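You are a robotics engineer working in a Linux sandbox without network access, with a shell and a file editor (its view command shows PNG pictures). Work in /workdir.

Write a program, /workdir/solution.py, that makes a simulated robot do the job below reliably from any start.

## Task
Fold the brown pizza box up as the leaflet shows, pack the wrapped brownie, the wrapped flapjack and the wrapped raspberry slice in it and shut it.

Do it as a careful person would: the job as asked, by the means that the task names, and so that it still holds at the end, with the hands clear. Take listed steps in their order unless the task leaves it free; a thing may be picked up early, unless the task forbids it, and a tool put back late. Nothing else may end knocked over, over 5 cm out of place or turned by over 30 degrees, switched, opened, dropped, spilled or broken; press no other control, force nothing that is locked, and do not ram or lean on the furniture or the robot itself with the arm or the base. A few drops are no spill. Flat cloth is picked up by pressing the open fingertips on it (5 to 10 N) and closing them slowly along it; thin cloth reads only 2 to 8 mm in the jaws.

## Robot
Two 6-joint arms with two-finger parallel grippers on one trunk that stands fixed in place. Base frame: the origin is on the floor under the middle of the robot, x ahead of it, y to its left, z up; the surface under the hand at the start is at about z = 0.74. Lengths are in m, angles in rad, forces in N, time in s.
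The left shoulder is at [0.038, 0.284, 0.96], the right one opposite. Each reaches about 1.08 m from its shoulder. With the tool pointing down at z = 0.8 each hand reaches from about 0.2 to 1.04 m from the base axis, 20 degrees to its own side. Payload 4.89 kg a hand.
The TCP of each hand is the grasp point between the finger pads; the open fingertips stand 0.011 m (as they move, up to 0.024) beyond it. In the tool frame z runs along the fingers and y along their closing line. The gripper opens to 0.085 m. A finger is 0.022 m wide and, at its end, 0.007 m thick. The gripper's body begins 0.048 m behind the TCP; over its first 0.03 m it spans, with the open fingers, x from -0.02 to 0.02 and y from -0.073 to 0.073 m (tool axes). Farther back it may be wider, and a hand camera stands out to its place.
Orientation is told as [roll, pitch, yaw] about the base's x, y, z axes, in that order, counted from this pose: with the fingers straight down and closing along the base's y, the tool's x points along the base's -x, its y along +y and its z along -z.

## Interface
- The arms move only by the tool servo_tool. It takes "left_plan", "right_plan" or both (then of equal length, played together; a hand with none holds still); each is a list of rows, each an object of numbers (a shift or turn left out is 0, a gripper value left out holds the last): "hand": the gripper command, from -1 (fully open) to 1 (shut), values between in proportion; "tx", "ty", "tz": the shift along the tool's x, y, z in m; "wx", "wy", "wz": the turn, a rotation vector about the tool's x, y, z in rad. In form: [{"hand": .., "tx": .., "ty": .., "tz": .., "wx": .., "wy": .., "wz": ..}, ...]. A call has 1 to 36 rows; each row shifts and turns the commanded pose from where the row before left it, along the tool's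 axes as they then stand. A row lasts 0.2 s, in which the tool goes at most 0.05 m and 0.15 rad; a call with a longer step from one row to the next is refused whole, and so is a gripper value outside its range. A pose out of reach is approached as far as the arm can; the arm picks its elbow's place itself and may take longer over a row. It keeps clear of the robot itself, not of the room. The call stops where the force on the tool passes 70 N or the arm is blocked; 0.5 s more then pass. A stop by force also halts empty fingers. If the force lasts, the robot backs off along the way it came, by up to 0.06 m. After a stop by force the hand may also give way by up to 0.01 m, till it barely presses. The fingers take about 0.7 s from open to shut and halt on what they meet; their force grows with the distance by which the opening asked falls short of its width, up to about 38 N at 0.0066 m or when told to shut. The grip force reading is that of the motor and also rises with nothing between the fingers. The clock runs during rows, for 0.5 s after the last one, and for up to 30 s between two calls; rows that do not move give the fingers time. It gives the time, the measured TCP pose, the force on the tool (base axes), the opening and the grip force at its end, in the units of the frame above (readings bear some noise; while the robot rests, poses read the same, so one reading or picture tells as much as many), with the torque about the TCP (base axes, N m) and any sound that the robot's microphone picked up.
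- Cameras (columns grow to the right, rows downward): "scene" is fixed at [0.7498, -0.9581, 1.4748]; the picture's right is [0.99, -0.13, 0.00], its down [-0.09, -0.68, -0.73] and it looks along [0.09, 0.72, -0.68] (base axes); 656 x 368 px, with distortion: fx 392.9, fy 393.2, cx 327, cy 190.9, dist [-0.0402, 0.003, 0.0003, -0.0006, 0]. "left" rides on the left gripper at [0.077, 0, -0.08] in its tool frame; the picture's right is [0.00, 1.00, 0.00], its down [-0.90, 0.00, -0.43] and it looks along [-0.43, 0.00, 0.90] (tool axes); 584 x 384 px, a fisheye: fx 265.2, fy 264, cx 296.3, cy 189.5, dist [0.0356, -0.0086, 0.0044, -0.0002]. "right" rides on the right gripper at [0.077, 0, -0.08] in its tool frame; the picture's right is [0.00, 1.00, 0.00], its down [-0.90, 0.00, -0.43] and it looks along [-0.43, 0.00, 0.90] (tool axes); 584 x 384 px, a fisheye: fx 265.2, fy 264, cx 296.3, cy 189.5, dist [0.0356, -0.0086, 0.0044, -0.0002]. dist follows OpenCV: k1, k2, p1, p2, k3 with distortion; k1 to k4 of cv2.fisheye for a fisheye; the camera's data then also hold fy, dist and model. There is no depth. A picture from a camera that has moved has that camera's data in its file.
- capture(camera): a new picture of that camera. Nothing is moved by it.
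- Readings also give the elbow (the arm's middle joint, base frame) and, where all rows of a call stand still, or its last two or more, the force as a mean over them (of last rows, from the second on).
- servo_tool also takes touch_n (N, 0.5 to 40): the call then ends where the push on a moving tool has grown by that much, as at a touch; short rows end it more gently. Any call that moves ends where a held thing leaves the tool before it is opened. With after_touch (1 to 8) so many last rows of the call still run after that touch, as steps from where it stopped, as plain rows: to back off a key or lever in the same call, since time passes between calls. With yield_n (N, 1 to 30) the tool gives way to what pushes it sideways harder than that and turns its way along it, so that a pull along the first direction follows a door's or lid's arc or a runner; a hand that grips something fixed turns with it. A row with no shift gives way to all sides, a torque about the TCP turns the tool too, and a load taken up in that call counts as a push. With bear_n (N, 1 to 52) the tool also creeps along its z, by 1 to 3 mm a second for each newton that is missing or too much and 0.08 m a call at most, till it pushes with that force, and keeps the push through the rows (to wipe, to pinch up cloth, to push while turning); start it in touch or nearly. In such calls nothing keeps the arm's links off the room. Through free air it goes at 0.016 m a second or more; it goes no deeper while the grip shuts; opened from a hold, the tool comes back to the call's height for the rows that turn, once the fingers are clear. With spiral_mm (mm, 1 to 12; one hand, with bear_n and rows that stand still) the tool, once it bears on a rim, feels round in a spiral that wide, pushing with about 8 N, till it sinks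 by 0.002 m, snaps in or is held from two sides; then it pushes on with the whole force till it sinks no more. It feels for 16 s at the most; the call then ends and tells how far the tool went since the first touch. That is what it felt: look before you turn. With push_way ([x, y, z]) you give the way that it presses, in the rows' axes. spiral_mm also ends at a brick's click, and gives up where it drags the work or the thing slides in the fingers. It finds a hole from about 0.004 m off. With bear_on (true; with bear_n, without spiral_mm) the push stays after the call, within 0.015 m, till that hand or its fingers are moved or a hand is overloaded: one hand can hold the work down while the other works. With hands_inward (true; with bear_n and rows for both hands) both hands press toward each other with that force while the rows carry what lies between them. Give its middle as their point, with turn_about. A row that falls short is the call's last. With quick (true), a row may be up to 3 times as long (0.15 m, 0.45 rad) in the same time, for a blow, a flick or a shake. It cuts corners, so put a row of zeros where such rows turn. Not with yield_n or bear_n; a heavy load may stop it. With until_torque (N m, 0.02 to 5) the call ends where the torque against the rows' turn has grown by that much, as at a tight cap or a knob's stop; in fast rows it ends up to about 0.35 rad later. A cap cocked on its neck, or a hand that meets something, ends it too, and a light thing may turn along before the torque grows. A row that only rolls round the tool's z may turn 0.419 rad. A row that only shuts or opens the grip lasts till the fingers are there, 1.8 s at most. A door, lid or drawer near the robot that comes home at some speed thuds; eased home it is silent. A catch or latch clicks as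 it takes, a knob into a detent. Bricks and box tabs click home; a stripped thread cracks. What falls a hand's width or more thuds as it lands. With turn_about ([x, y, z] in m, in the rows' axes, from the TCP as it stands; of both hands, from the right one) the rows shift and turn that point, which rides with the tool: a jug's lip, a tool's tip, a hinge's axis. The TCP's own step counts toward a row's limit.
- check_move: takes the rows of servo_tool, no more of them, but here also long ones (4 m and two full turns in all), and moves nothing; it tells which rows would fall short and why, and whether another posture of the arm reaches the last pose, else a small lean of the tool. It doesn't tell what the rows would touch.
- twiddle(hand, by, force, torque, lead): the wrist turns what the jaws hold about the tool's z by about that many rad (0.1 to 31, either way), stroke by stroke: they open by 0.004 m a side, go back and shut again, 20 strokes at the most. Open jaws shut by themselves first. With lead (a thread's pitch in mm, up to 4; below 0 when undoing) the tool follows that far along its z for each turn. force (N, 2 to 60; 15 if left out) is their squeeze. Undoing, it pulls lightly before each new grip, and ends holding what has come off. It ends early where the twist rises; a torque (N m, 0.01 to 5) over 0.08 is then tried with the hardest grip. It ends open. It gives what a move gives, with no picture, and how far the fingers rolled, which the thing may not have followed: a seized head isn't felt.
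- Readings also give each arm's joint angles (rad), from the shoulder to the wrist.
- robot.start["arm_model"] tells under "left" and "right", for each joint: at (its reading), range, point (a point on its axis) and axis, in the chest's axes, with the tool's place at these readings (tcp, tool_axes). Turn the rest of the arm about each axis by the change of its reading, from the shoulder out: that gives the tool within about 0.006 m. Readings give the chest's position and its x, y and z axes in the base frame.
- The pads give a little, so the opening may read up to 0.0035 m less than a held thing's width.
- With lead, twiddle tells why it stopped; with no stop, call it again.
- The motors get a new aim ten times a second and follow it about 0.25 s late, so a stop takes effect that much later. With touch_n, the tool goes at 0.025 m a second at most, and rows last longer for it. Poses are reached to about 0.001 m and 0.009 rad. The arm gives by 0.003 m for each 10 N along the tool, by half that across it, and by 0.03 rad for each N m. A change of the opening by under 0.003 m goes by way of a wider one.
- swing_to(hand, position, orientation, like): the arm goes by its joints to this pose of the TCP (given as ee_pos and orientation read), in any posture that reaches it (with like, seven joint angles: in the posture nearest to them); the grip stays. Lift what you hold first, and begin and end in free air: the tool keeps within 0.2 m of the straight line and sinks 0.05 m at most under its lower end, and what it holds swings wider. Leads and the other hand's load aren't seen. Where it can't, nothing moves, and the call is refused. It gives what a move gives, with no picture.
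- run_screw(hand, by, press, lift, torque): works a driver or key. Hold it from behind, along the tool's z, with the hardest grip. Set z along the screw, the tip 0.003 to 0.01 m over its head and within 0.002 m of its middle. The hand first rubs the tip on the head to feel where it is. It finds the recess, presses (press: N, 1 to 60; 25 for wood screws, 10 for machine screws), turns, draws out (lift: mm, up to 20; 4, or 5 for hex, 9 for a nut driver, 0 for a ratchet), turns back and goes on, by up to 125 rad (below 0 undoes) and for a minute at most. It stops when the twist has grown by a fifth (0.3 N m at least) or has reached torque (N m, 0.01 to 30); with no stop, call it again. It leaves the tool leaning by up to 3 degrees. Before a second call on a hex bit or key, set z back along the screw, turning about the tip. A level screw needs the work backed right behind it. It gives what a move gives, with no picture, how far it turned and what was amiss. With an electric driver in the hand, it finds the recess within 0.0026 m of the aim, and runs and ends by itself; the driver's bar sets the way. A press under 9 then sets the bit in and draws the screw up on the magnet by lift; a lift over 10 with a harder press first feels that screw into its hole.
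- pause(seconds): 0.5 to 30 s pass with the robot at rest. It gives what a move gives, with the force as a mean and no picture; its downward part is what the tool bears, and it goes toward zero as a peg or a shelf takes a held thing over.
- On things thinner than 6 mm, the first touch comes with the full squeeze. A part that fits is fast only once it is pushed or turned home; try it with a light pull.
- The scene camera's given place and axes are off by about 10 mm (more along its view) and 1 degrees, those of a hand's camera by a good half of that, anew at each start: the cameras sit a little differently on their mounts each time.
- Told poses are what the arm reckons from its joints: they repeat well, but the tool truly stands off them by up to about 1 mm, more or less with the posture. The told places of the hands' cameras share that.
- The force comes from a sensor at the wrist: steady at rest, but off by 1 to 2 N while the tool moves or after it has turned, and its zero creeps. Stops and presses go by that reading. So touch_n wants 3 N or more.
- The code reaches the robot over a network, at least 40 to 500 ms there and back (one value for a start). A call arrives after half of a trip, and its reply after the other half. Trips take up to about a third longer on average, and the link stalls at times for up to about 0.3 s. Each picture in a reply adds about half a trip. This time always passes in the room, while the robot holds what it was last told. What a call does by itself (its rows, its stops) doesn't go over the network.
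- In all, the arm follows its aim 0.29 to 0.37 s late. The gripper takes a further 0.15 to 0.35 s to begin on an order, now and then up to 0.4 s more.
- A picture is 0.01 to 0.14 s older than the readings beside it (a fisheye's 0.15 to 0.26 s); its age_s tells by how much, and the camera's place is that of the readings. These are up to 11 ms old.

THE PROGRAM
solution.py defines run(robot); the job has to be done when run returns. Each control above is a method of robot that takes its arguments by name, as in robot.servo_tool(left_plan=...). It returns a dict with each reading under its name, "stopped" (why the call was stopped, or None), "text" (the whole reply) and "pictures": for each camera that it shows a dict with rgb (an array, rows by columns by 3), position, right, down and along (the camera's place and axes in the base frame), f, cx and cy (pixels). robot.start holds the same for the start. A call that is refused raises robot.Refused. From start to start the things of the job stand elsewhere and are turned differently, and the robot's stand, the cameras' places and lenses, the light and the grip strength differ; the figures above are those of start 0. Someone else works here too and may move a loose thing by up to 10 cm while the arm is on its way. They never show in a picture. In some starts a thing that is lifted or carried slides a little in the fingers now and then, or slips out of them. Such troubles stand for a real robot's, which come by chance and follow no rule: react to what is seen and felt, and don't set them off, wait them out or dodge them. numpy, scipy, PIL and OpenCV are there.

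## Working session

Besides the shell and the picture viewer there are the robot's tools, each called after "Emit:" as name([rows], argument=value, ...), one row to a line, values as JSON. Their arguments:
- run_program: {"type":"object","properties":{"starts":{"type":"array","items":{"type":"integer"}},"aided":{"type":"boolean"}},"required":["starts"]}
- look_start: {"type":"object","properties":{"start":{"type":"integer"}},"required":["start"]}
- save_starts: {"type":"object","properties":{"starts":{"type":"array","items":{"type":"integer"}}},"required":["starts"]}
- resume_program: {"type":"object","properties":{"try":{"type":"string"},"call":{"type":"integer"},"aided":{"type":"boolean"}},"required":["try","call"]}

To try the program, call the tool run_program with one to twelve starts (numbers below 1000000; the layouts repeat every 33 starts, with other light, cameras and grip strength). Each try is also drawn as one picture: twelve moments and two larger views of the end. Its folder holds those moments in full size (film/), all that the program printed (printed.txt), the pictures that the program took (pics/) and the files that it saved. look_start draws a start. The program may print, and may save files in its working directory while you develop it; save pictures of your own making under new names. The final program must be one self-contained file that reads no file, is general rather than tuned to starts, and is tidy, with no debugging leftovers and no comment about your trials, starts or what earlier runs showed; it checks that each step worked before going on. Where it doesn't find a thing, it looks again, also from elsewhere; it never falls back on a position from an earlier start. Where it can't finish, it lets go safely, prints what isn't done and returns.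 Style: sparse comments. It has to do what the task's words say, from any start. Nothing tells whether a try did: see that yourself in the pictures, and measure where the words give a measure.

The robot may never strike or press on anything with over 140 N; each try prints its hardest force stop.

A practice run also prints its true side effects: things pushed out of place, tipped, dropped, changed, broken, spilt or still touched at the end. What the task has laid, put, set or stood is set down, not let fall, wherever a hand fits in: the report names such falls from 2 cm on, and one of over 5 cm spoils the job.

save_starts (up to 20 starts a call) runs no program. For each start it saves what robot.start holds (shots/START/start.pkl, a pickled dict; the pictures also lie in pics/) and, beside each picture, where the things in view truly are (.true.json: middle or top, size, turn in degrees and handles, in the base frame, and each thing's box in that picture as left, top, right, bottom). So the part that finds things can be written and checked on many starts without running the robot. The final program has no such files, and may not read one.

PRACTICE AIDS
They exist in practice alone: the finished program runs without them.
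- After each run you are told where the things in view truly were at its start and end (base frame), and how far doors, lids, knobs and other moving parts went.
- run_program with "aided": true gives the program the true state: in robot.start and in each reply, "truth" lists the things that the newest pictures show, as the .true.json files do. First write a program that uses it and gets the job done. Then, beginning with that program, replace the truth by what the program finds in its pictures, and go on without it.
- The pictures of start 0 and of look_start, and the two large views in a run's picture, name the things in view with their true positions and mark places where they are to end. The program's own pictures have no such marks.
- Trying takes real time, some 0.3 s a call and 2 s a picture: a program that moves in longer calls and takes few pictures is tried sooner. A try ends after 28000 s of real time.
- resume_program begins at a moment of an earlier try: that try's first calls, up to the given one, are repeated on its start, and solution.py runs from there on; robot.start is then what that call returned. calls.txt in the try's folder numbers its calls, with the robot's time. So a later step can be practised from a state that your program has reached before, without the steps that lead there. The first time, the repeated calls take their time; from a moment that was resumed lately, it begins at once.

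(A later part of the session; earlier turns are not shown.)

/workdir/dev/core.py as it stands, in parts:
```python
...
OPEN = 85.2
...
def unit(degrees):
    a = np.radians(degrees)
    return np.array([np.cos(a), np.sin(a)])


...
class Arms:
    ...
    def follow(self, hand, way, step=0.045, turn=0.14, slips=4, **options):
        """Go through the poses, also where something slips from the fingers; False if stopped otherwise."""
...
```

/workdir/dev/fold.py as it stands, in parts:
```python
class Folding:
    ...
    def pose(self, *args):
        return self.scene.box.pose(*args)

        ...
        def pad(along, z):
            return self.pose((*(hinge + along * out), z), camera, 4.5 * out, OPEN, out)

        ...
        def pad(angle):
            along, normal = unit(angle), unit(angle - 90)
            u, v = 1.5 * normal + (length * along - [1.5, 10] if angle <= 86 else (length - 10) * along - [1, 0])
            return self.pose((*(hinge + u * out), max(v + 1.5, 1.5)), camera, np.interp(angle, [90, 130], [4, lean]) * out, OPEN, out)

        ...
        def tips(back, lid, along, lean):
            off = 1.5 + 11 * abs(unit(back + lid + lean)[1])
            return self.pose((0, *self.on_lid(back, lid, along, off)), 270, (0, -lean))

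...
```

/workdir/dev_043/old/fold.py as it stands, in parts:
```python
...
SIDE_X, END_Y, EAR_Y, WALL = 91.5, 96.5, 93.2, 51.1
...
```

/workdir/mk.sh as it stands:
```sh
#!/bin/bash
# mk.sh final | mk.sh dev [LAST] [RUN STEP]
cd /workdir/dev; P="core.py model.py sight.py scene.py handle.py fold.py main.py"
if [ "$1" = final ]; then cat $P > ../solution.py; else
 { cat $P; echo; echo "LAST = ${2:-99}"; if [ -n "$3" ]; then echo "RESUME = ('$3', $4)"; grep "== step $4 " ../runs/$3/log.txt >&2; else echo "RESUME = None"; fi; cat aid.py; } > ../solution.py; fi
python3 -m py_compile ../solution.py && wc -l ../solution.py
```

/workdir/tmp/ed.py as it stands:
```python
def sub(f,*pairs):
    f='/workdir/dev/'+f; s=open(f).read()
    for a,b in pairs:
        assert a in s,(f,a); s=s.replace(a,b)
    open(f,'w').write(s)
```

```bash
cd /workdir && cat dev/fold.py
```

```text
class Folding:
    """The leaflet's folds. Card springs back by some two fifths, so each fold is bent well past its angle."""

    def __init__(self, scene):
        self.scene, self.arms = scene, scene.arms

    def pose(self, *args):
        return self.scene.box.pose(*args)

    def hold(self, hand, x, y, lean=20, z=CARD, newtons=45):
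        """Press the card down with both fingertips, leaning away from the other hand."""
        side, low = OUTWARD[hand], z + 11 * unit(lean)[1]
        pose = lambda up: self.pose((x, y, low + up), 180 - 90 * side, (0, side * lean), OPEN)
        self.arms.travel(hand, pose(max(65 - z, 20)), self.scene.air())
        self.scene.check()
        self.arms.follow(hand, [pose(max(65 - z, 20))])
        if self.arms.lower(hand, pose(0)) > 6:
            raise Trouble("something is in the way on the box")
        self.arms.bear(hand, newtons)

    def pry(self, hand, hinge, out, length, camera):
        """Raise a flat panel by the friction of one pad on its edge. Gives the hinge's place as felt."""
        arms, hinge, out = self.arms, np.array(hinge, float), np.array(out, float)

        def pad(along, z):
            return self.pose((*(hinge + along * out), z), camera, 4.5 * out, OPEN, out)

        def pushed():
            return (arms.force(hand) - zero) @ self.scene.box.axes[:, :2] @ out

        arms.travel(hand, pad(length + 7, 70), self.scene.air(95))
        self.scene.check()
        if arms.lower(hand, pad(length + 7, 3)) > 3:
            raise Trouble("something is in the way beside the box")
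        zero, at = arms.force(hand), length - 5.0
        arms.follow(hand, [pad(length + 5, -1.8), pad(at, -1.8)], step=0.006)
        for _ in range(5):
            if pushed() > 13.5:
                break
            at -= np.clip((16 - pushed()) / 2.0, 1.0, 5.0)
            arms.follow(hand, [pad(at, -1.8)])
        felt = (arms.pose(hand)[0] - pad(length, 0)[0]) @ self.scene.box.axes[:, :2] @ out / MM
        felt = felt if pushed() > 8 and abs(felt) < 8 else -1.0
        arms.follow(hand, [pad(felt + u, v) for u, v in ((at - felt) * unit(a) * [1, 0.92] for a in np.linspace(5, 52, 10))])
        return hinge + (felt + 0.5) * out

    def bend(self, hinge, out, length, camera, top, seconds, lean=4):
        """Pry a panel up with the right hand, push it over to that angle, keep it there and let it come back."""
        out = np.array(out, float)
        hinge = self.pry("right", hinge, out, length, camera)

        def pad(angle):
            along, normal = unit(angle), unit(angle - 90)
            u, v = 1.5 * normal + (length * along - [1.5, 10] if angle <= 86 else (length - 10) * along - [1, 0])
            return self.pose((*(hinge + u * out), max(v + 1.5, 1.5)), camera, np.interp(angle, [90, 130], [4, lean]) * out, OPEN, out)

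        self.arms.follow("right", [pad(a) for a in np.linspace(58, top, int((top - 58) / 6) + 1)])
        self.arms.wait(seconds)
        self.arms.follow("right", [pad(a) for a in np.linspace(top, 0.5 * top, 9)])
        self.arms.rise("right", self.scene.air())

    def confirm(self, hand, y, hinge, rest, least, doubt=6):
        """Look whether a panel now stands."""
        scene = self.scene
        scene.expect(hinge, rest, 90)
        scene.watch(hand, y)
        angle = scene.measure(scene.check(20)[hand], hinge, -21 if "ear" in hinge else 0, 120)
        scene.doubts[hinge] = doubt
        if angle < least:
            raise Trouble(f"the {hinge if isinstance(hinge, str) else hinge[0]} stands at only {angle:.0f} degrees")

    def side(self, sx):
        self.scene.watch("right")
        self.hold("left", 40 if sx < 0 else -10, 50)
        self.bend((sx * SIDE_X, -25), (sx, 0), WALL, 270, 150, 12)
        self.scene.watch("left")
        for sy in (-1, 1):
            self.scene.expect(("ear", sx, sy), -6, 10)
        self.confirm("right", -130, ("side", sx), 84, 70)

    def ear(self, sx, sy):
        scene, arms = self.scene, self.arms
        hand, other = HANDS[::sy]

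        def stylus(angle, off=0.0, z=10.0):
            along, normal = unit(90 + angle), unit(angle)
            x, y = [SIDE_X, EAR_Y] + 38 * along + (1.5 + off + [11, 7] @ np.abs(normal)) * normal
            return self.pose((sx * x, sy * y, z), 180, normal * [-8 if sx < 0 else 0, 24 * sy])

        if other not in arms.bearing:
            scene.watch(hand)
            self.hold(other, 0, -48 * sy)
        arms.travel(hand, stylus(0, 20, 65), scene.air(95))
        if arms.lower(hand, stylus(0, 20), 6) > 3:
            raise Trouble("something is in the way beside the ear")
        arms.follow(hand, [stylus(a) for a in np.linspace(0, 158, 20)])
        arms.wait(6)
        arms.follow(hand, [stylus(a) for a in np.linspace(158, 72, 9)])
        arms.rise(hand, scene.air(95))
        self.confirm(hand, None, ("ear", sx, sy), 90, 55, 8)

    def nudge_side(self, sx):
        pose = lambda x: self.pose((sx * (x + 11), 60, 38), 180, (0, 22))
        self.arms.travel("left", pose(SIDE_X + 24), self.scene.air(95))
        self.arms.follow("left", [pose(SIDE_X - 1.5)] * 3 + [pose(SIDE_X + 14)], step=0.008)
        self.arms.rise("left", self.scene.air(95))

    def front(self):
        """Curl the front wall and the inner wall up together."""
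        scene, arms = self.scene, self.arms
        if "right" not in arms.bearing:
            scene.watch("left")
            self.hold("right", 0, -48)
        for sx in (1, -1):
            self.nudge_side(sx)
        self.pry("left", (0, 151), (0, 1), FRONT_EDGE - 151, 180)
        way = [(172, 34), (160, 29), (153, 27)] + [[END_Y, 1.5] + 57 * unit(a) + 27 * unit(a + 90) for a in np.linspace(0, 78, 20)]
        pad = lambda y, z: self.pose((0, y - 1.5, z), 180, (0, 4), OPEN, (0, 1))
        arms.follow("left", [pad(*point) for point in way], step=0.005)
        arms.wait(2)
        arms.follow("left", [pad(110, 85), pad(150, 105)])
        scene.expect("top", 4, 5)
        scene.expect("inner", 52, 20)
        self.confirm("left", 200, "front", 40, 20, 15)

    def thumb(self, x, newtons):
        """Press on the top of the front wall, and harder while its tabs have not clicked."""
        arms = self.arms
        pose = lambda z: self.pose((x, 88, z), 270, (0, -20))
        arms.travel("right", pose(72), self.scene.air(110))
        zero = arms.force("right")[2]
        for z in (60, 54, 50, 47, 44, 41, 38, 35, 32):
            arms.follow("right", [pose(z)], step=0.004)
            if arms.force("right")[2] - zero > (newtons if arms.clicks >= 2 else 45):
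                break
        arms.follow("right", [pose(60), pose(90)])

    def roll(self):
        """Roll the inner wall over into the tray, squeeze the two walls together and press the tabs home."""
        scene, arms = self.scene, self.arms
        if "right" not in arms.bearing:
            scene.watch("left", 200)
            self.hold("right", 0, -48)
        pad = lambda y, z, lean=22, gap=48: self.pose((-46, y, z), 180, (-6, lean), gap, (0, -1))
        arms.travel("left", pad(192, 110), scene.air())
        arms.follow("left", [pad(192, 56)])
        arms.follow("left", [pad(*point) for point in [(153, 60), (126, 66), (102, 70), (80, 72), (58, 69)]], step=0.008)
        for y, z, lean in [(55, 57, 22), (58, 47, 22), (63, 38, 20), (69, 30, 16), (76, 24, 10), (82, 20, 4), (88, 16, 0)]:
            arms.follow("left", [pad(y, z, lean, (99.5 - y) / unit(lean)[0])] * 2, step=0.005)
        arms.follow("left", [self.pose((-46, 93.2, 14), 180, (-6, 0), 8.5)] * 4)
        arms.rise("right", scene.air(95))
        self.thumb(64, 33)
        arms.grip("left", 40)
        arms.rise("left", scene.air())
        arms.settle("left")
        if arms.clicks < 2:
            scene.expect("inner", 70, 30)
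            scene.expect("top", 20, 30)
            scene.expect("front", 60, 30)
            raise Trouble("the tabs did not click into their slots")
        for hinge, angle in (("front", 90), ("top", 87), ("inner", 93), (("side", -1), 89), (("side", 1), 89),
                             (("ear", -1, 1), 90), (("ear", 1, 1), 90)):
            scene.expect(hinge, angle, 1.5)
        scene.watch("left", 200)
        self.thumb(-10, 38)
        scene.watch("right")
        scene.check(30)

    def wing(self, sx):
        self.scene.watch("right", -380)
        self.hold("left", 22 if sx < 0 else -10, -200, 22)
        self.bend((sx * WING_X, -280), (sx, 0), WING, 270, 160, 10)
        self.confirm("right", -350, ("wing", sx), 92, 80)

    def flap(self):
        """Bent only so far that it springs against the front wall and keeps the lid shut."""
        self.scene.watch("right", -380)
        self.hold("left", 0, -188, 25)
        self.bend((0, -LID_FRONT), (0, -1), FLAP, 180, 108, 5, 18)
        self.confirm("right", -350, "flap", 55, 42, 8)

    def steady(self):
        if "left" not in self.arms.bearing:
            self.scene.watch("right", -330)
            self.hold("left", 0, 93, 35, WALL + 1, 22)

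    def lift(self):
        """Pinch the near wing and swing the lid upright."""
        scene, arms = self.scene, self.arms
        self.steady()

        def pinch(angle, back=0.0, gap=None):
            (y, z), (c, s) = [END_Y - 262, 13.5] + back * unit(125), unit(angle)
            return *self.pose((-WING_X, y * c + z * s - END_Y, 1.5 - y * s + z * c), 270, (0, angle - 35), 3)[:2], gap

        arms.travel("right", pinch(0, 55, 30), scene.air())
        if arms.lower("right", pinch(0), 6) > 4:
            raise Trouble("the fingers did not get round the wing")
        arms.grip("right", 0)
        if not 1 < arms.width("right") < 8:
            raise Trouble("the wing is not between the fingers")
        scene.expect("back", 27, 30)
        arms.follow("right", [pinch(angle) for angle in np.linspace(0, 88, 23)])
        arms.wait(8)
        if arms.width("right") < 1:
            raise Trouble("the wing slipped out of the fingers")
        arms.grip("right", 30)
        arms.follow("right", [pinch(88, 50)])

    @staticmethod
    def on_lid(back, lid, along, off):
        """The y and z of a point so far along the lid and off its outer face, with the two hinges at these angles."""
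        (y, z), (c, s) = WALL * unit(back), unit(back + lid)
        return np.array([-END_Y - y - along * c - off * s, 1.5 + z + along * s - off * c])

    def crease(self):
        """Stroke the lid over from behind, so that its own hinge takes the bend."""
        scene, arms = self.scene, self.arms
        self.steady()

        def tips(back, lid, along, lean):
            off = 1.5 + 11 * abs(unit(back + lid + lean)[1])
            return self.pose((0, *self.on_lid(back, lid, along, off)), 270, (0, -lean))

        arms.travel("right", self.pose((0, -360, 65), 270, (0, -40)), scene.air(220))
        arms.follow("right", [self.pose((0, -295, 65), 270, (0, -40))])
        arms.follow("right", [tips(*point) for point in [
            (35, 0, 165, 40), (50, 2, 165, 38), (65, 5, 160, 35), (80, 10, 140, 35), (90, 18, 100, 35),
            (92, 30, 70, 35), (92, 45, 70, 32), (91, 62, 75, 28)]], step=0.015)
        arms.wait(5)
        arms.follow("right", [tips(*point) for point in [(91, 45, 72, 32), (85, 30, 70, 35), (60, 15, 70, 35)]], step=0.015)
        scene.expect("back", 48, 15)
        scene.expect("lid", 35, 20)

    def span(self, rise):
        """The right hand's open fingers across the back wall and the lid, which stands so many degrees open."""
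        y = 85 * unit(rise + 11)[0] - 2
        z = 1.5 + WALL + 1.5 / unit(rise)[0] + y * np.tan(np.radians(rise))
        return self.pose((0, y - END_Y, z), 180, (0, -rise - 11), OPEN, (0, 1))

    def clamp(self, *rises, **options):
        for rise in rises:
            self.arms.follow("right", [self.span(rise)], **options)

    def tuck(self):
        """The right hand lowers the lid while the left guides the flap in behind the front wall."""
        scene, arms = self.scene, self.arms
        self.steady()

        def finger(back, lid, along):
            return self.pose((0, *self.on_lid(back, lid, along, 3) - 3.5 * unit(35)), 180, (0, -35), OPEN, (0, 1))

        def guide(y, z):
            return self.pose((0, y + 10.8, z - 2.3), 90, (0, 12), OPEN)

        arms.travel("right", finger(45, 15, 75), scene.air(100))
        for point in [(65, 22, 70), (80, 27, 70), (92, 33, 68), (92, 45, 70), (91, 57, 73)]:
            arms.follow("right", [finger(*point)], step=0.012)
        self.clamp(25, step=0.008)
        arms.shift("left", scene.box.axes @ [0, 0.008, 0.02])
        arms.shift("left", scene.box.axes @ [0, 0.04, 0.02])
        arms.settle("left")
        arms.travel("left", guide(130, 78), scene.air(0))
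        self.clamp(20, step=0.008)
        for point in [(108, 78), (100, 70), (91, 64), (82.5, 61)]:
            arms.follow("left", [guide(*point)], step=0.005)
        self.clamp(16, 12, 9, step=0.003, turn=0.03)
        arms.follow("left", [guide(100, 62), guide(130, 90)])

    def shut(self):
        scene, arms = self.scene, self.arms
        if scene.angles["lid"] < 70:
            self.tuck()
        else:
            arms.travel("right", self.span(25), scene.air(200))
            self.clamp(16, 9, step=0.005)
        self.clamp(4, 1, -1, step=0.003, turn=0.03)
        arms.wait(10)
        arms.shift("right", scene.box.axes @ [0, -0.005, 0.004])
        arms.rise("right", scene.air(200))
        for hinge in ("back", "lid", "flap", ("wing", -1), ("wing", 1), ("ear", -1, -1), ("ear", 1, -1)):
            scene.expect(hinge, 90, 3)
        arms.travel("left", self.pose((0, 180, 120), 90, (0, 45), OPEN), scene.air())
        arms.wait(3)
        angle = scene.measure(*scene.look("left"), "lid", 30, 96)
        if angle < 70:
            for hinge, rest in (("back", 52), ("lid", 45), ("flap", 55)):
                scene.expect(hinge, rest, 20)
        if angle < 86:
            raise Trouble("the lid did not stay shut")
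```

```bash
cd /workdir && cat dev/main.py dev/aid.py
```

```text
class Job:
    TRAY_Y, LID_Y = -0.065, 0.0

    def __init__(self, robot):
        self.scene = scene = Scene(robot)
        self.arms, self.handling = scene.arms, Handling(scene)
        folding, ends = Folding(scene), (-1, 1)
        self.steps = [
            ("find the blank", None, scene.survey),
            ("find the bars", None, scene.find_bars, list(SLOTS)),
            *[("fold the sides up", self.TRAY_Y, folding.side, sx) for sx in ends],
            *[("turn the ears in", self.TRAY_Y, folding.ear, sx, sy) for sy in ends for sx in ends],
            ("fold the front wall up", self.TRAY_Y, folding.front),
            ("lock the inner wall", self.TRAY_Y, folding.roll),
            *[("fold the wings up", self.LID_Y, folding.wing, sx) for sx in ends],
            ("fold the flap up", self.LID_Y, folding.flap),
            *[("pack the " + name, self.LID_Y, self.handling.pack, name) for name in SLOTS],
            ("raise the lid", self.LID_Y, folding.lift),
            ("bend the lid over", None, folding.crease),
            ("shut the lid", None, folding.shut)]

    def let_go(self):
        """Put down what is held and lift both hands clear."""
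        arms, scene = self.arms, self.scene
        if scene.held:
            self.handling.put_aside()
        for hand in HANDS:
            if 1 < arms.width(hand) < 30:
                arms.grip(hand, 36)
            arms.rise(hand, scene.air(200))
            arms.settle(hand)

    def attempt(self, title, place, step, *args):
        scene = self.scene
        for tries in range(5):
            try:
                if tries:
                    self.let_go()
                    if scene.bars:
                        scene.find_box()
                        scene.find_bars(set(SLOTS) - set(scene.packed))
                if place is not None:
                    self.handling.arrange(place)
                step(*args)
                return True
            except (Trouble, scene.robot.Refused) as trouble:
                print(f"Could not {title} yet: {trouble}.")
        return False

    def work(self, first=0):
        for index in range(first, len(self.steps)):
            if not self.attempt(*self.steps[index]):
                print("Not done:", ", ".join(dict.fromkeys(step[0] for step in self.steps[index:])) + ".")
                break
        else:
            print("The box is folded, packed and shut.")
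        try:
            self.let_go()
            for hand in self.scene.inmost():
                self.scene.go(hand, 0.5, 0.36 * OUTWARD[hand], 0.28)
        except (Trouble, self.scene.robot.Refused) as trouble:
            print(f"The hands are not back: {trouble}.")


def run(robot):
    Job(robot).work()

import pickle, time, inspect, traceback, os
np.set_printoptions(precision=3, suppress=True, linewidth=200)
LOG = open('log.txt', 'w')
def log(*a):
    print(*a, file=LOG, flush=True)
SH = {'right side':'RS','left side':'LS','right back ear':'RBE','left back ear':'LBE','right front ear':'RFE','left front ear':'LFE','back wall':'BW','front wall':'FW','wall top':'WT','inner wall':'IW','lid':'LID','lid flap':'FLAP','right lid wing':'RW','left lid wing':'LW'}
KEY = {('side',-1):'right side',('side',1):'left side',('ear',-1,-1):'right back ear',('ear',1,-1):'left back ear',('ear',-1,1):'right front ear',('ear',1,1):'left front ear','back':'back wall','front':'front wall','lid':'lid','flap':'lid flap',('wing',-1):'right lid wing',('wing',1):'left lid wing','inner':'inner wall','top':'wall top'}
SKIP = {'call','send','follow','<genexpr>','<listcomp>','attempt','work','run','<lambda>','wrapped','<module>','take'}
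class Spy:
    def __init__(s, robot):
        s.r = robot; s.start = robot.start; s.Refused = robot.Refused; s.T = {}; s.n = 0; s.said = {}; s.scene = None; s.t = 0
        s.take(robot.start)
    def take(s, r):
        o = []
        for t in r.get('truth', []):
            s.T[t['name']] = t
            if t['name'] == 'brown pizza box': k, v = 'box', '(%d,%d,%d)%d/t%d' % (*[round(c * 1000) for c in t['centre']], wrap(t['yaw'] + 180), t['tilt'])
            elif 'now' in t: k, v = SH[t['name'][16:]], '%d' % round(t['now'])
            elif t['name'].startswith('wrapped'): k, v = t['name'][8:12], '(%d,%d,%d)%d/t%d' % (*[round(c * 1000) for c in t['centre']], t['yaw'], t['tilt'])
            else: continue
            if s.said.get(k, '0') != v: o.append(k + '=' + v)
            s.said[k] = v
        return ' '.join(o)
    def __getattr__(s, name):
        def call(**k):
            r = getattr(s.r, name)(**k); s.n += 1; s.t = r.get('t', s.t)
            f, st = inspect.currentframe(), []
            while f:
                if f.f_code.co_filename == call.__code__.co_filename and f.f_code.co_name not in SKIP: st.append(f.f_code.co_name)
                f = f.f_back
            o = ['#%d %.0fs' % (s.n, s.t), '.'.join(st[::-1][-3:])]
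            if name == 'capture':
                p = r['pictures'][k['camera']]; nm = 'p%03d_%s' % (s.n, k['camera'][0]); sc = s.scene
                cv2.imwrite(nm + '.png', p['rgb'][..., ::-1]); pickle.dump(({a: p[a] for a in p if a != 'rgb'}, dict(s.T), dump(sc)), open(nm + '.pkl', 'wb')); o.append(nm)
            for h in HANDS:
                if h + '_plan' in k:
                    p = np.array(r[h + '_ee_pos']); R = Rotation.from_euler('xyz', r[h + '_orientation']).as_matrix() @ DOWN
                    w = r[h + '_grip_width'] / MM; p = p + R[:, 2] * finger_reach(w) * MM; F = np.array(r[h + '_ft_force'])
                    if s.scene.box is not None: p = s.scene.box.local(p); F = F @ s.scene.box.axes
                    else: p = p / MM
                    o.append('%s(%.1f,%.1f,%.1f) F(%.0f,%.0f,%.0f) w%.0f' % (h[0].upper(), *p, *F, w))
            tr = s.take(r); o.append(tr)
            extra = [l for l in r['text'].split('\n') if not l.startswith(('t:', 'left_', 'right_', 'chest', 'left joints', 'right joints')) and l.strip()]
            if name != 'capture': o += [l.replace('stopped in row','stop').replace('the commanded pose is now the measured','')[:75] for l in extra]
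            if name != 'pause' or tr: log(*[a for a in o if a])
            return r
        return call
def fr(f): return None if f is None else (*f.origin[:2], f.heading, f.origin[2])
def dump(sc):
    return dict(table=sc.table.height, near=sc.table.near, end=sc.table.end, box=fr(sc.box), angles=dict(sc.angles), doubts=dict(sc.doubts), bars={k: fr(v) for k, v in sc.bars.items()}, packed=list(sc.packed), held=sc.held,
                cams={h: (c.mount.copy(), c.white) for h, c in sc.cameras.items()}, bearing=set(sc.arms.bearing), gap=dict(sc.arms.gap), aim=dict(sc.arms.aim))
def load(sc, d):
    sc.table.height, sc.table.near, sc.table.end = d['table'], d['near'], d['end']
    for k in ('angles', 'doubts', 'packed', 'held'): setattr(sc, k, d[k])
    sc.box = Frame(*d['box']) if d['box'] else None; sc.bars = {k: Frame(*v) for k, v in d['bars'].items()}
    for h, (m, w) in d['cams'].items(): sc.cameras[h].mount, sc.cameras[h].white = m, w
    sc.arms.bearing, sc.arms.gap, sc.arms.aim = d['bearing'], d['gap'], d['aim']
def hook(owner, name, after):
    old = owner[name] if isinstance(owner, dict) else getattr(owner, name)
    def wrapped(*a, **k):
        r = old(*a, **k); after(r, *a); return r
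    owner.__setitem__(name, wrapped) if isinstance(owner, dict) else setattr(owner, name, wrapped)
def run(robot):
    spy = Spy(robot); resumed = robot.start.get('t', 1) > 0
    if resumed: spy.start = robot.pause(seconds=0.5)
    job = Job(spy); sc = spy.scene = job.scene; first = base = 0
    if resumed:
        first, base, d = pickle.load(open('/workdir/runs/%s/step%02d.pkl' % RESUME, 'rb')); load(sc, d); spy.n = base + 1
    def err(b):
        T = spy.T.get('brown pizza box')
        return '' if not T else 'err %s %.1f' % (np.round((b.origin[:2] - T['centre'][:2]) / MM, 1), wrap(b.heading - T['yaw'] - 180))
    hook(globals(), 'fit_box', lambda r, v, *a: log('   fit n%d (%.1f,%.1f)%.1f q%.2f s%.2f' % (len(v), *r[0].origin[:2] * 1000, r[0].heading, r[1], r[2]), err(r[0])))
    hook(globals(), 'hinge_angle', lambda r, v, b, an, h, c: log('   angle', h, r, 'true', spy.T.get('brown pizza box ' + KEY[h], {}).get('now')))
    def bar(r, v, n, b):
        T = spy.T.get('wrapped ' + n)
        log('   bar', n[:4], np.round(r.origin[:2] * 1000), '%.0f' % r.heading, *(('err', np.round((r.origin[:2] - T['centre'][:2]) / MM, 1), '%.1f' % wrap(r.heading - T['yaw'], 180)) if T else ()))
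    hook(globals(), 'fit_bar', bar)
    def say(*a, **k):
        if 'file' not in k: log('!!', *a)
        __import__('builtins').print(*a, **k)
    globals()['print'] = say
    old = job.attempt
    def attempt(*step):
        i = job.steps.index(step); log('== step', i, step[0], step[3:], 'call', spy.n, 'real %.0f' % (time.time() - t0))
        pickle.dump((i, spy.n, dump(sc)), open('step%02d.pkl' % i, 'wb'))
        if i >= LAST: return False
        r = old(*step)
        if i == 0: log('   table', vars(sc.table), [c.mount for c in sc.cameras.values()])
        return r
    job.attempt = attempt; t0 = time.time()
    try: job.work(first)
    except Exception: log(traceback.format_exc()); raise
    log('END', spy.said)
```

```bash
cd /workdir && cat tmp/ed.py tmp/sum.sh; ./mk.sh final; awk 'length>120{print FILENAME": "FNR": "length}' dev/{core,model,sight,scene,handle,fold,main}.py; python3 -m pyflakes solution.py 2>&1 | head
```

```text
def sub(f,*pairs):
    f='/workdir/dev/'+f; s=open(f).read()
    for a,b in pairs:
        assert a in s,(f,a); s=s.replace(a,b)
    open(f,'w').write(s)
#!/bin/bash
for r in /workdir/runs/$1*; do echo "${r##*/}: $(grep '^END' $r/log.txt | tr -d "':,{}" | sed 's/END//; s/\/t0//g' | cut -c1-260)"; grep -E "^!! (Could|Not|The hands)|Error" $r/log.txt | cut -c1-110 | sed 's/^/    /'; done
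1391 ../solution.py
dev/fold.py: 46: 125
dev/fold.py: 57: 134
dev/fold.py: 119: 131
dev/fold.py: 149: 121
dev/fold.py: 150: 123
dev/fold.py: 233: 124
python3.13: No module named pyflakes
```

```bash
cd /workdir && cat > tmp/e1.py <<'EOF'
from ed import sub
sub('fold.py',
('''        arms.follow(hand, [pad(felt + u, v) for u, v in ((at - felt) * unit(a) * [1, 0.92] for a in np.linspace(5, 52, 10))])
''','''        arc = [(at - felt) * unit(angle) * [1, 0.92] for angle in np.linspace(5, 52, 10)]
        arms.follow(hand, [pad(felt + u, v) for u, v in arc])
'''),
('''            return self.pose((*(hinge + u * out), max(v + 1.5, 1.5)), camera, np.interp(angle, [90, 130], [4, lean]) * out, OPEN, out)
''','''            tilt = np.interp(angle, [90, 130], [4, lean]) * out
            return self.pose((*(hinge + u * out), max(v + 1.5, 1.5)), camera, tilt, OPEN, out)
'''),
('''        way = [(172, 34), (160, 29), (153, 27)] + [[END_Y, 1.5] + 57 * unit(a) + 27 * unit(a + 90) for a in np.linspace(0, 78, 20)]
''','''        arc = [[END_Y, 1.5] + 57 * unit(angle) + 27 * unit(angle + 90) for angle in np.linspace(0, 78, 20)]
'''),
('''for point in way], step=0.005)''','''for point in [(172, 34), (160, 29), (153, 27), *arc]], step=0.005)'''),
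('''        arms.follow("left", [pad(*point) for point in [(153, 60), (126, 66), (102, 70), (80, 72), (58, 69)]], step=0.008)
        for y, z, lean in [(55, 57, 22), (58, 47, 22), (63, 38, 20), (69, 30, 16), (76, 24, 10), (82, 20, 4), (88, 16, 0)]:
''','''        over = [(153, 60), (126, 66), (102, 70), (80, 72), (58, 69)]
        down = [(55, 57, 22), (58, 47, 22), (63, 38, 20), (69, 30, 16), (76, 24, 10), (82, 20, 4), (88, 16, 0)]
        arms.follow("left", [pad(*point) for point in over], step=0.008)
        for y, z, lean in down:
'''),
('''        arms.follow("right", [tips(*point) for point in [(91, 45, 72, 32), (85, 30, 70, 35), (60, 15, 70, 35)]], step=0.015)
''','''        arms.follow("right", [tips(*point) for point in [
            (91, 45, 72, 32), (85, 30, 70, 35), (60, 15, 70, 35)]], step=0.015)
'''))
EOF
cd tmp && python3 e1.py && cd .. && awk 'length>120{print FILENAME": "FNR": "length}' dev/{core,model,sight,scene,handle,fold,main}.py; ./mk.sh dev; python3 - <<'EOF'
for l in (5,8,26,27,28,29,30,31): print(l+33*15, end=', ')
EOF
```

```text
1493 ../solution.py
500, 503, 521, 522, 523, 524, 525, 526, 
```

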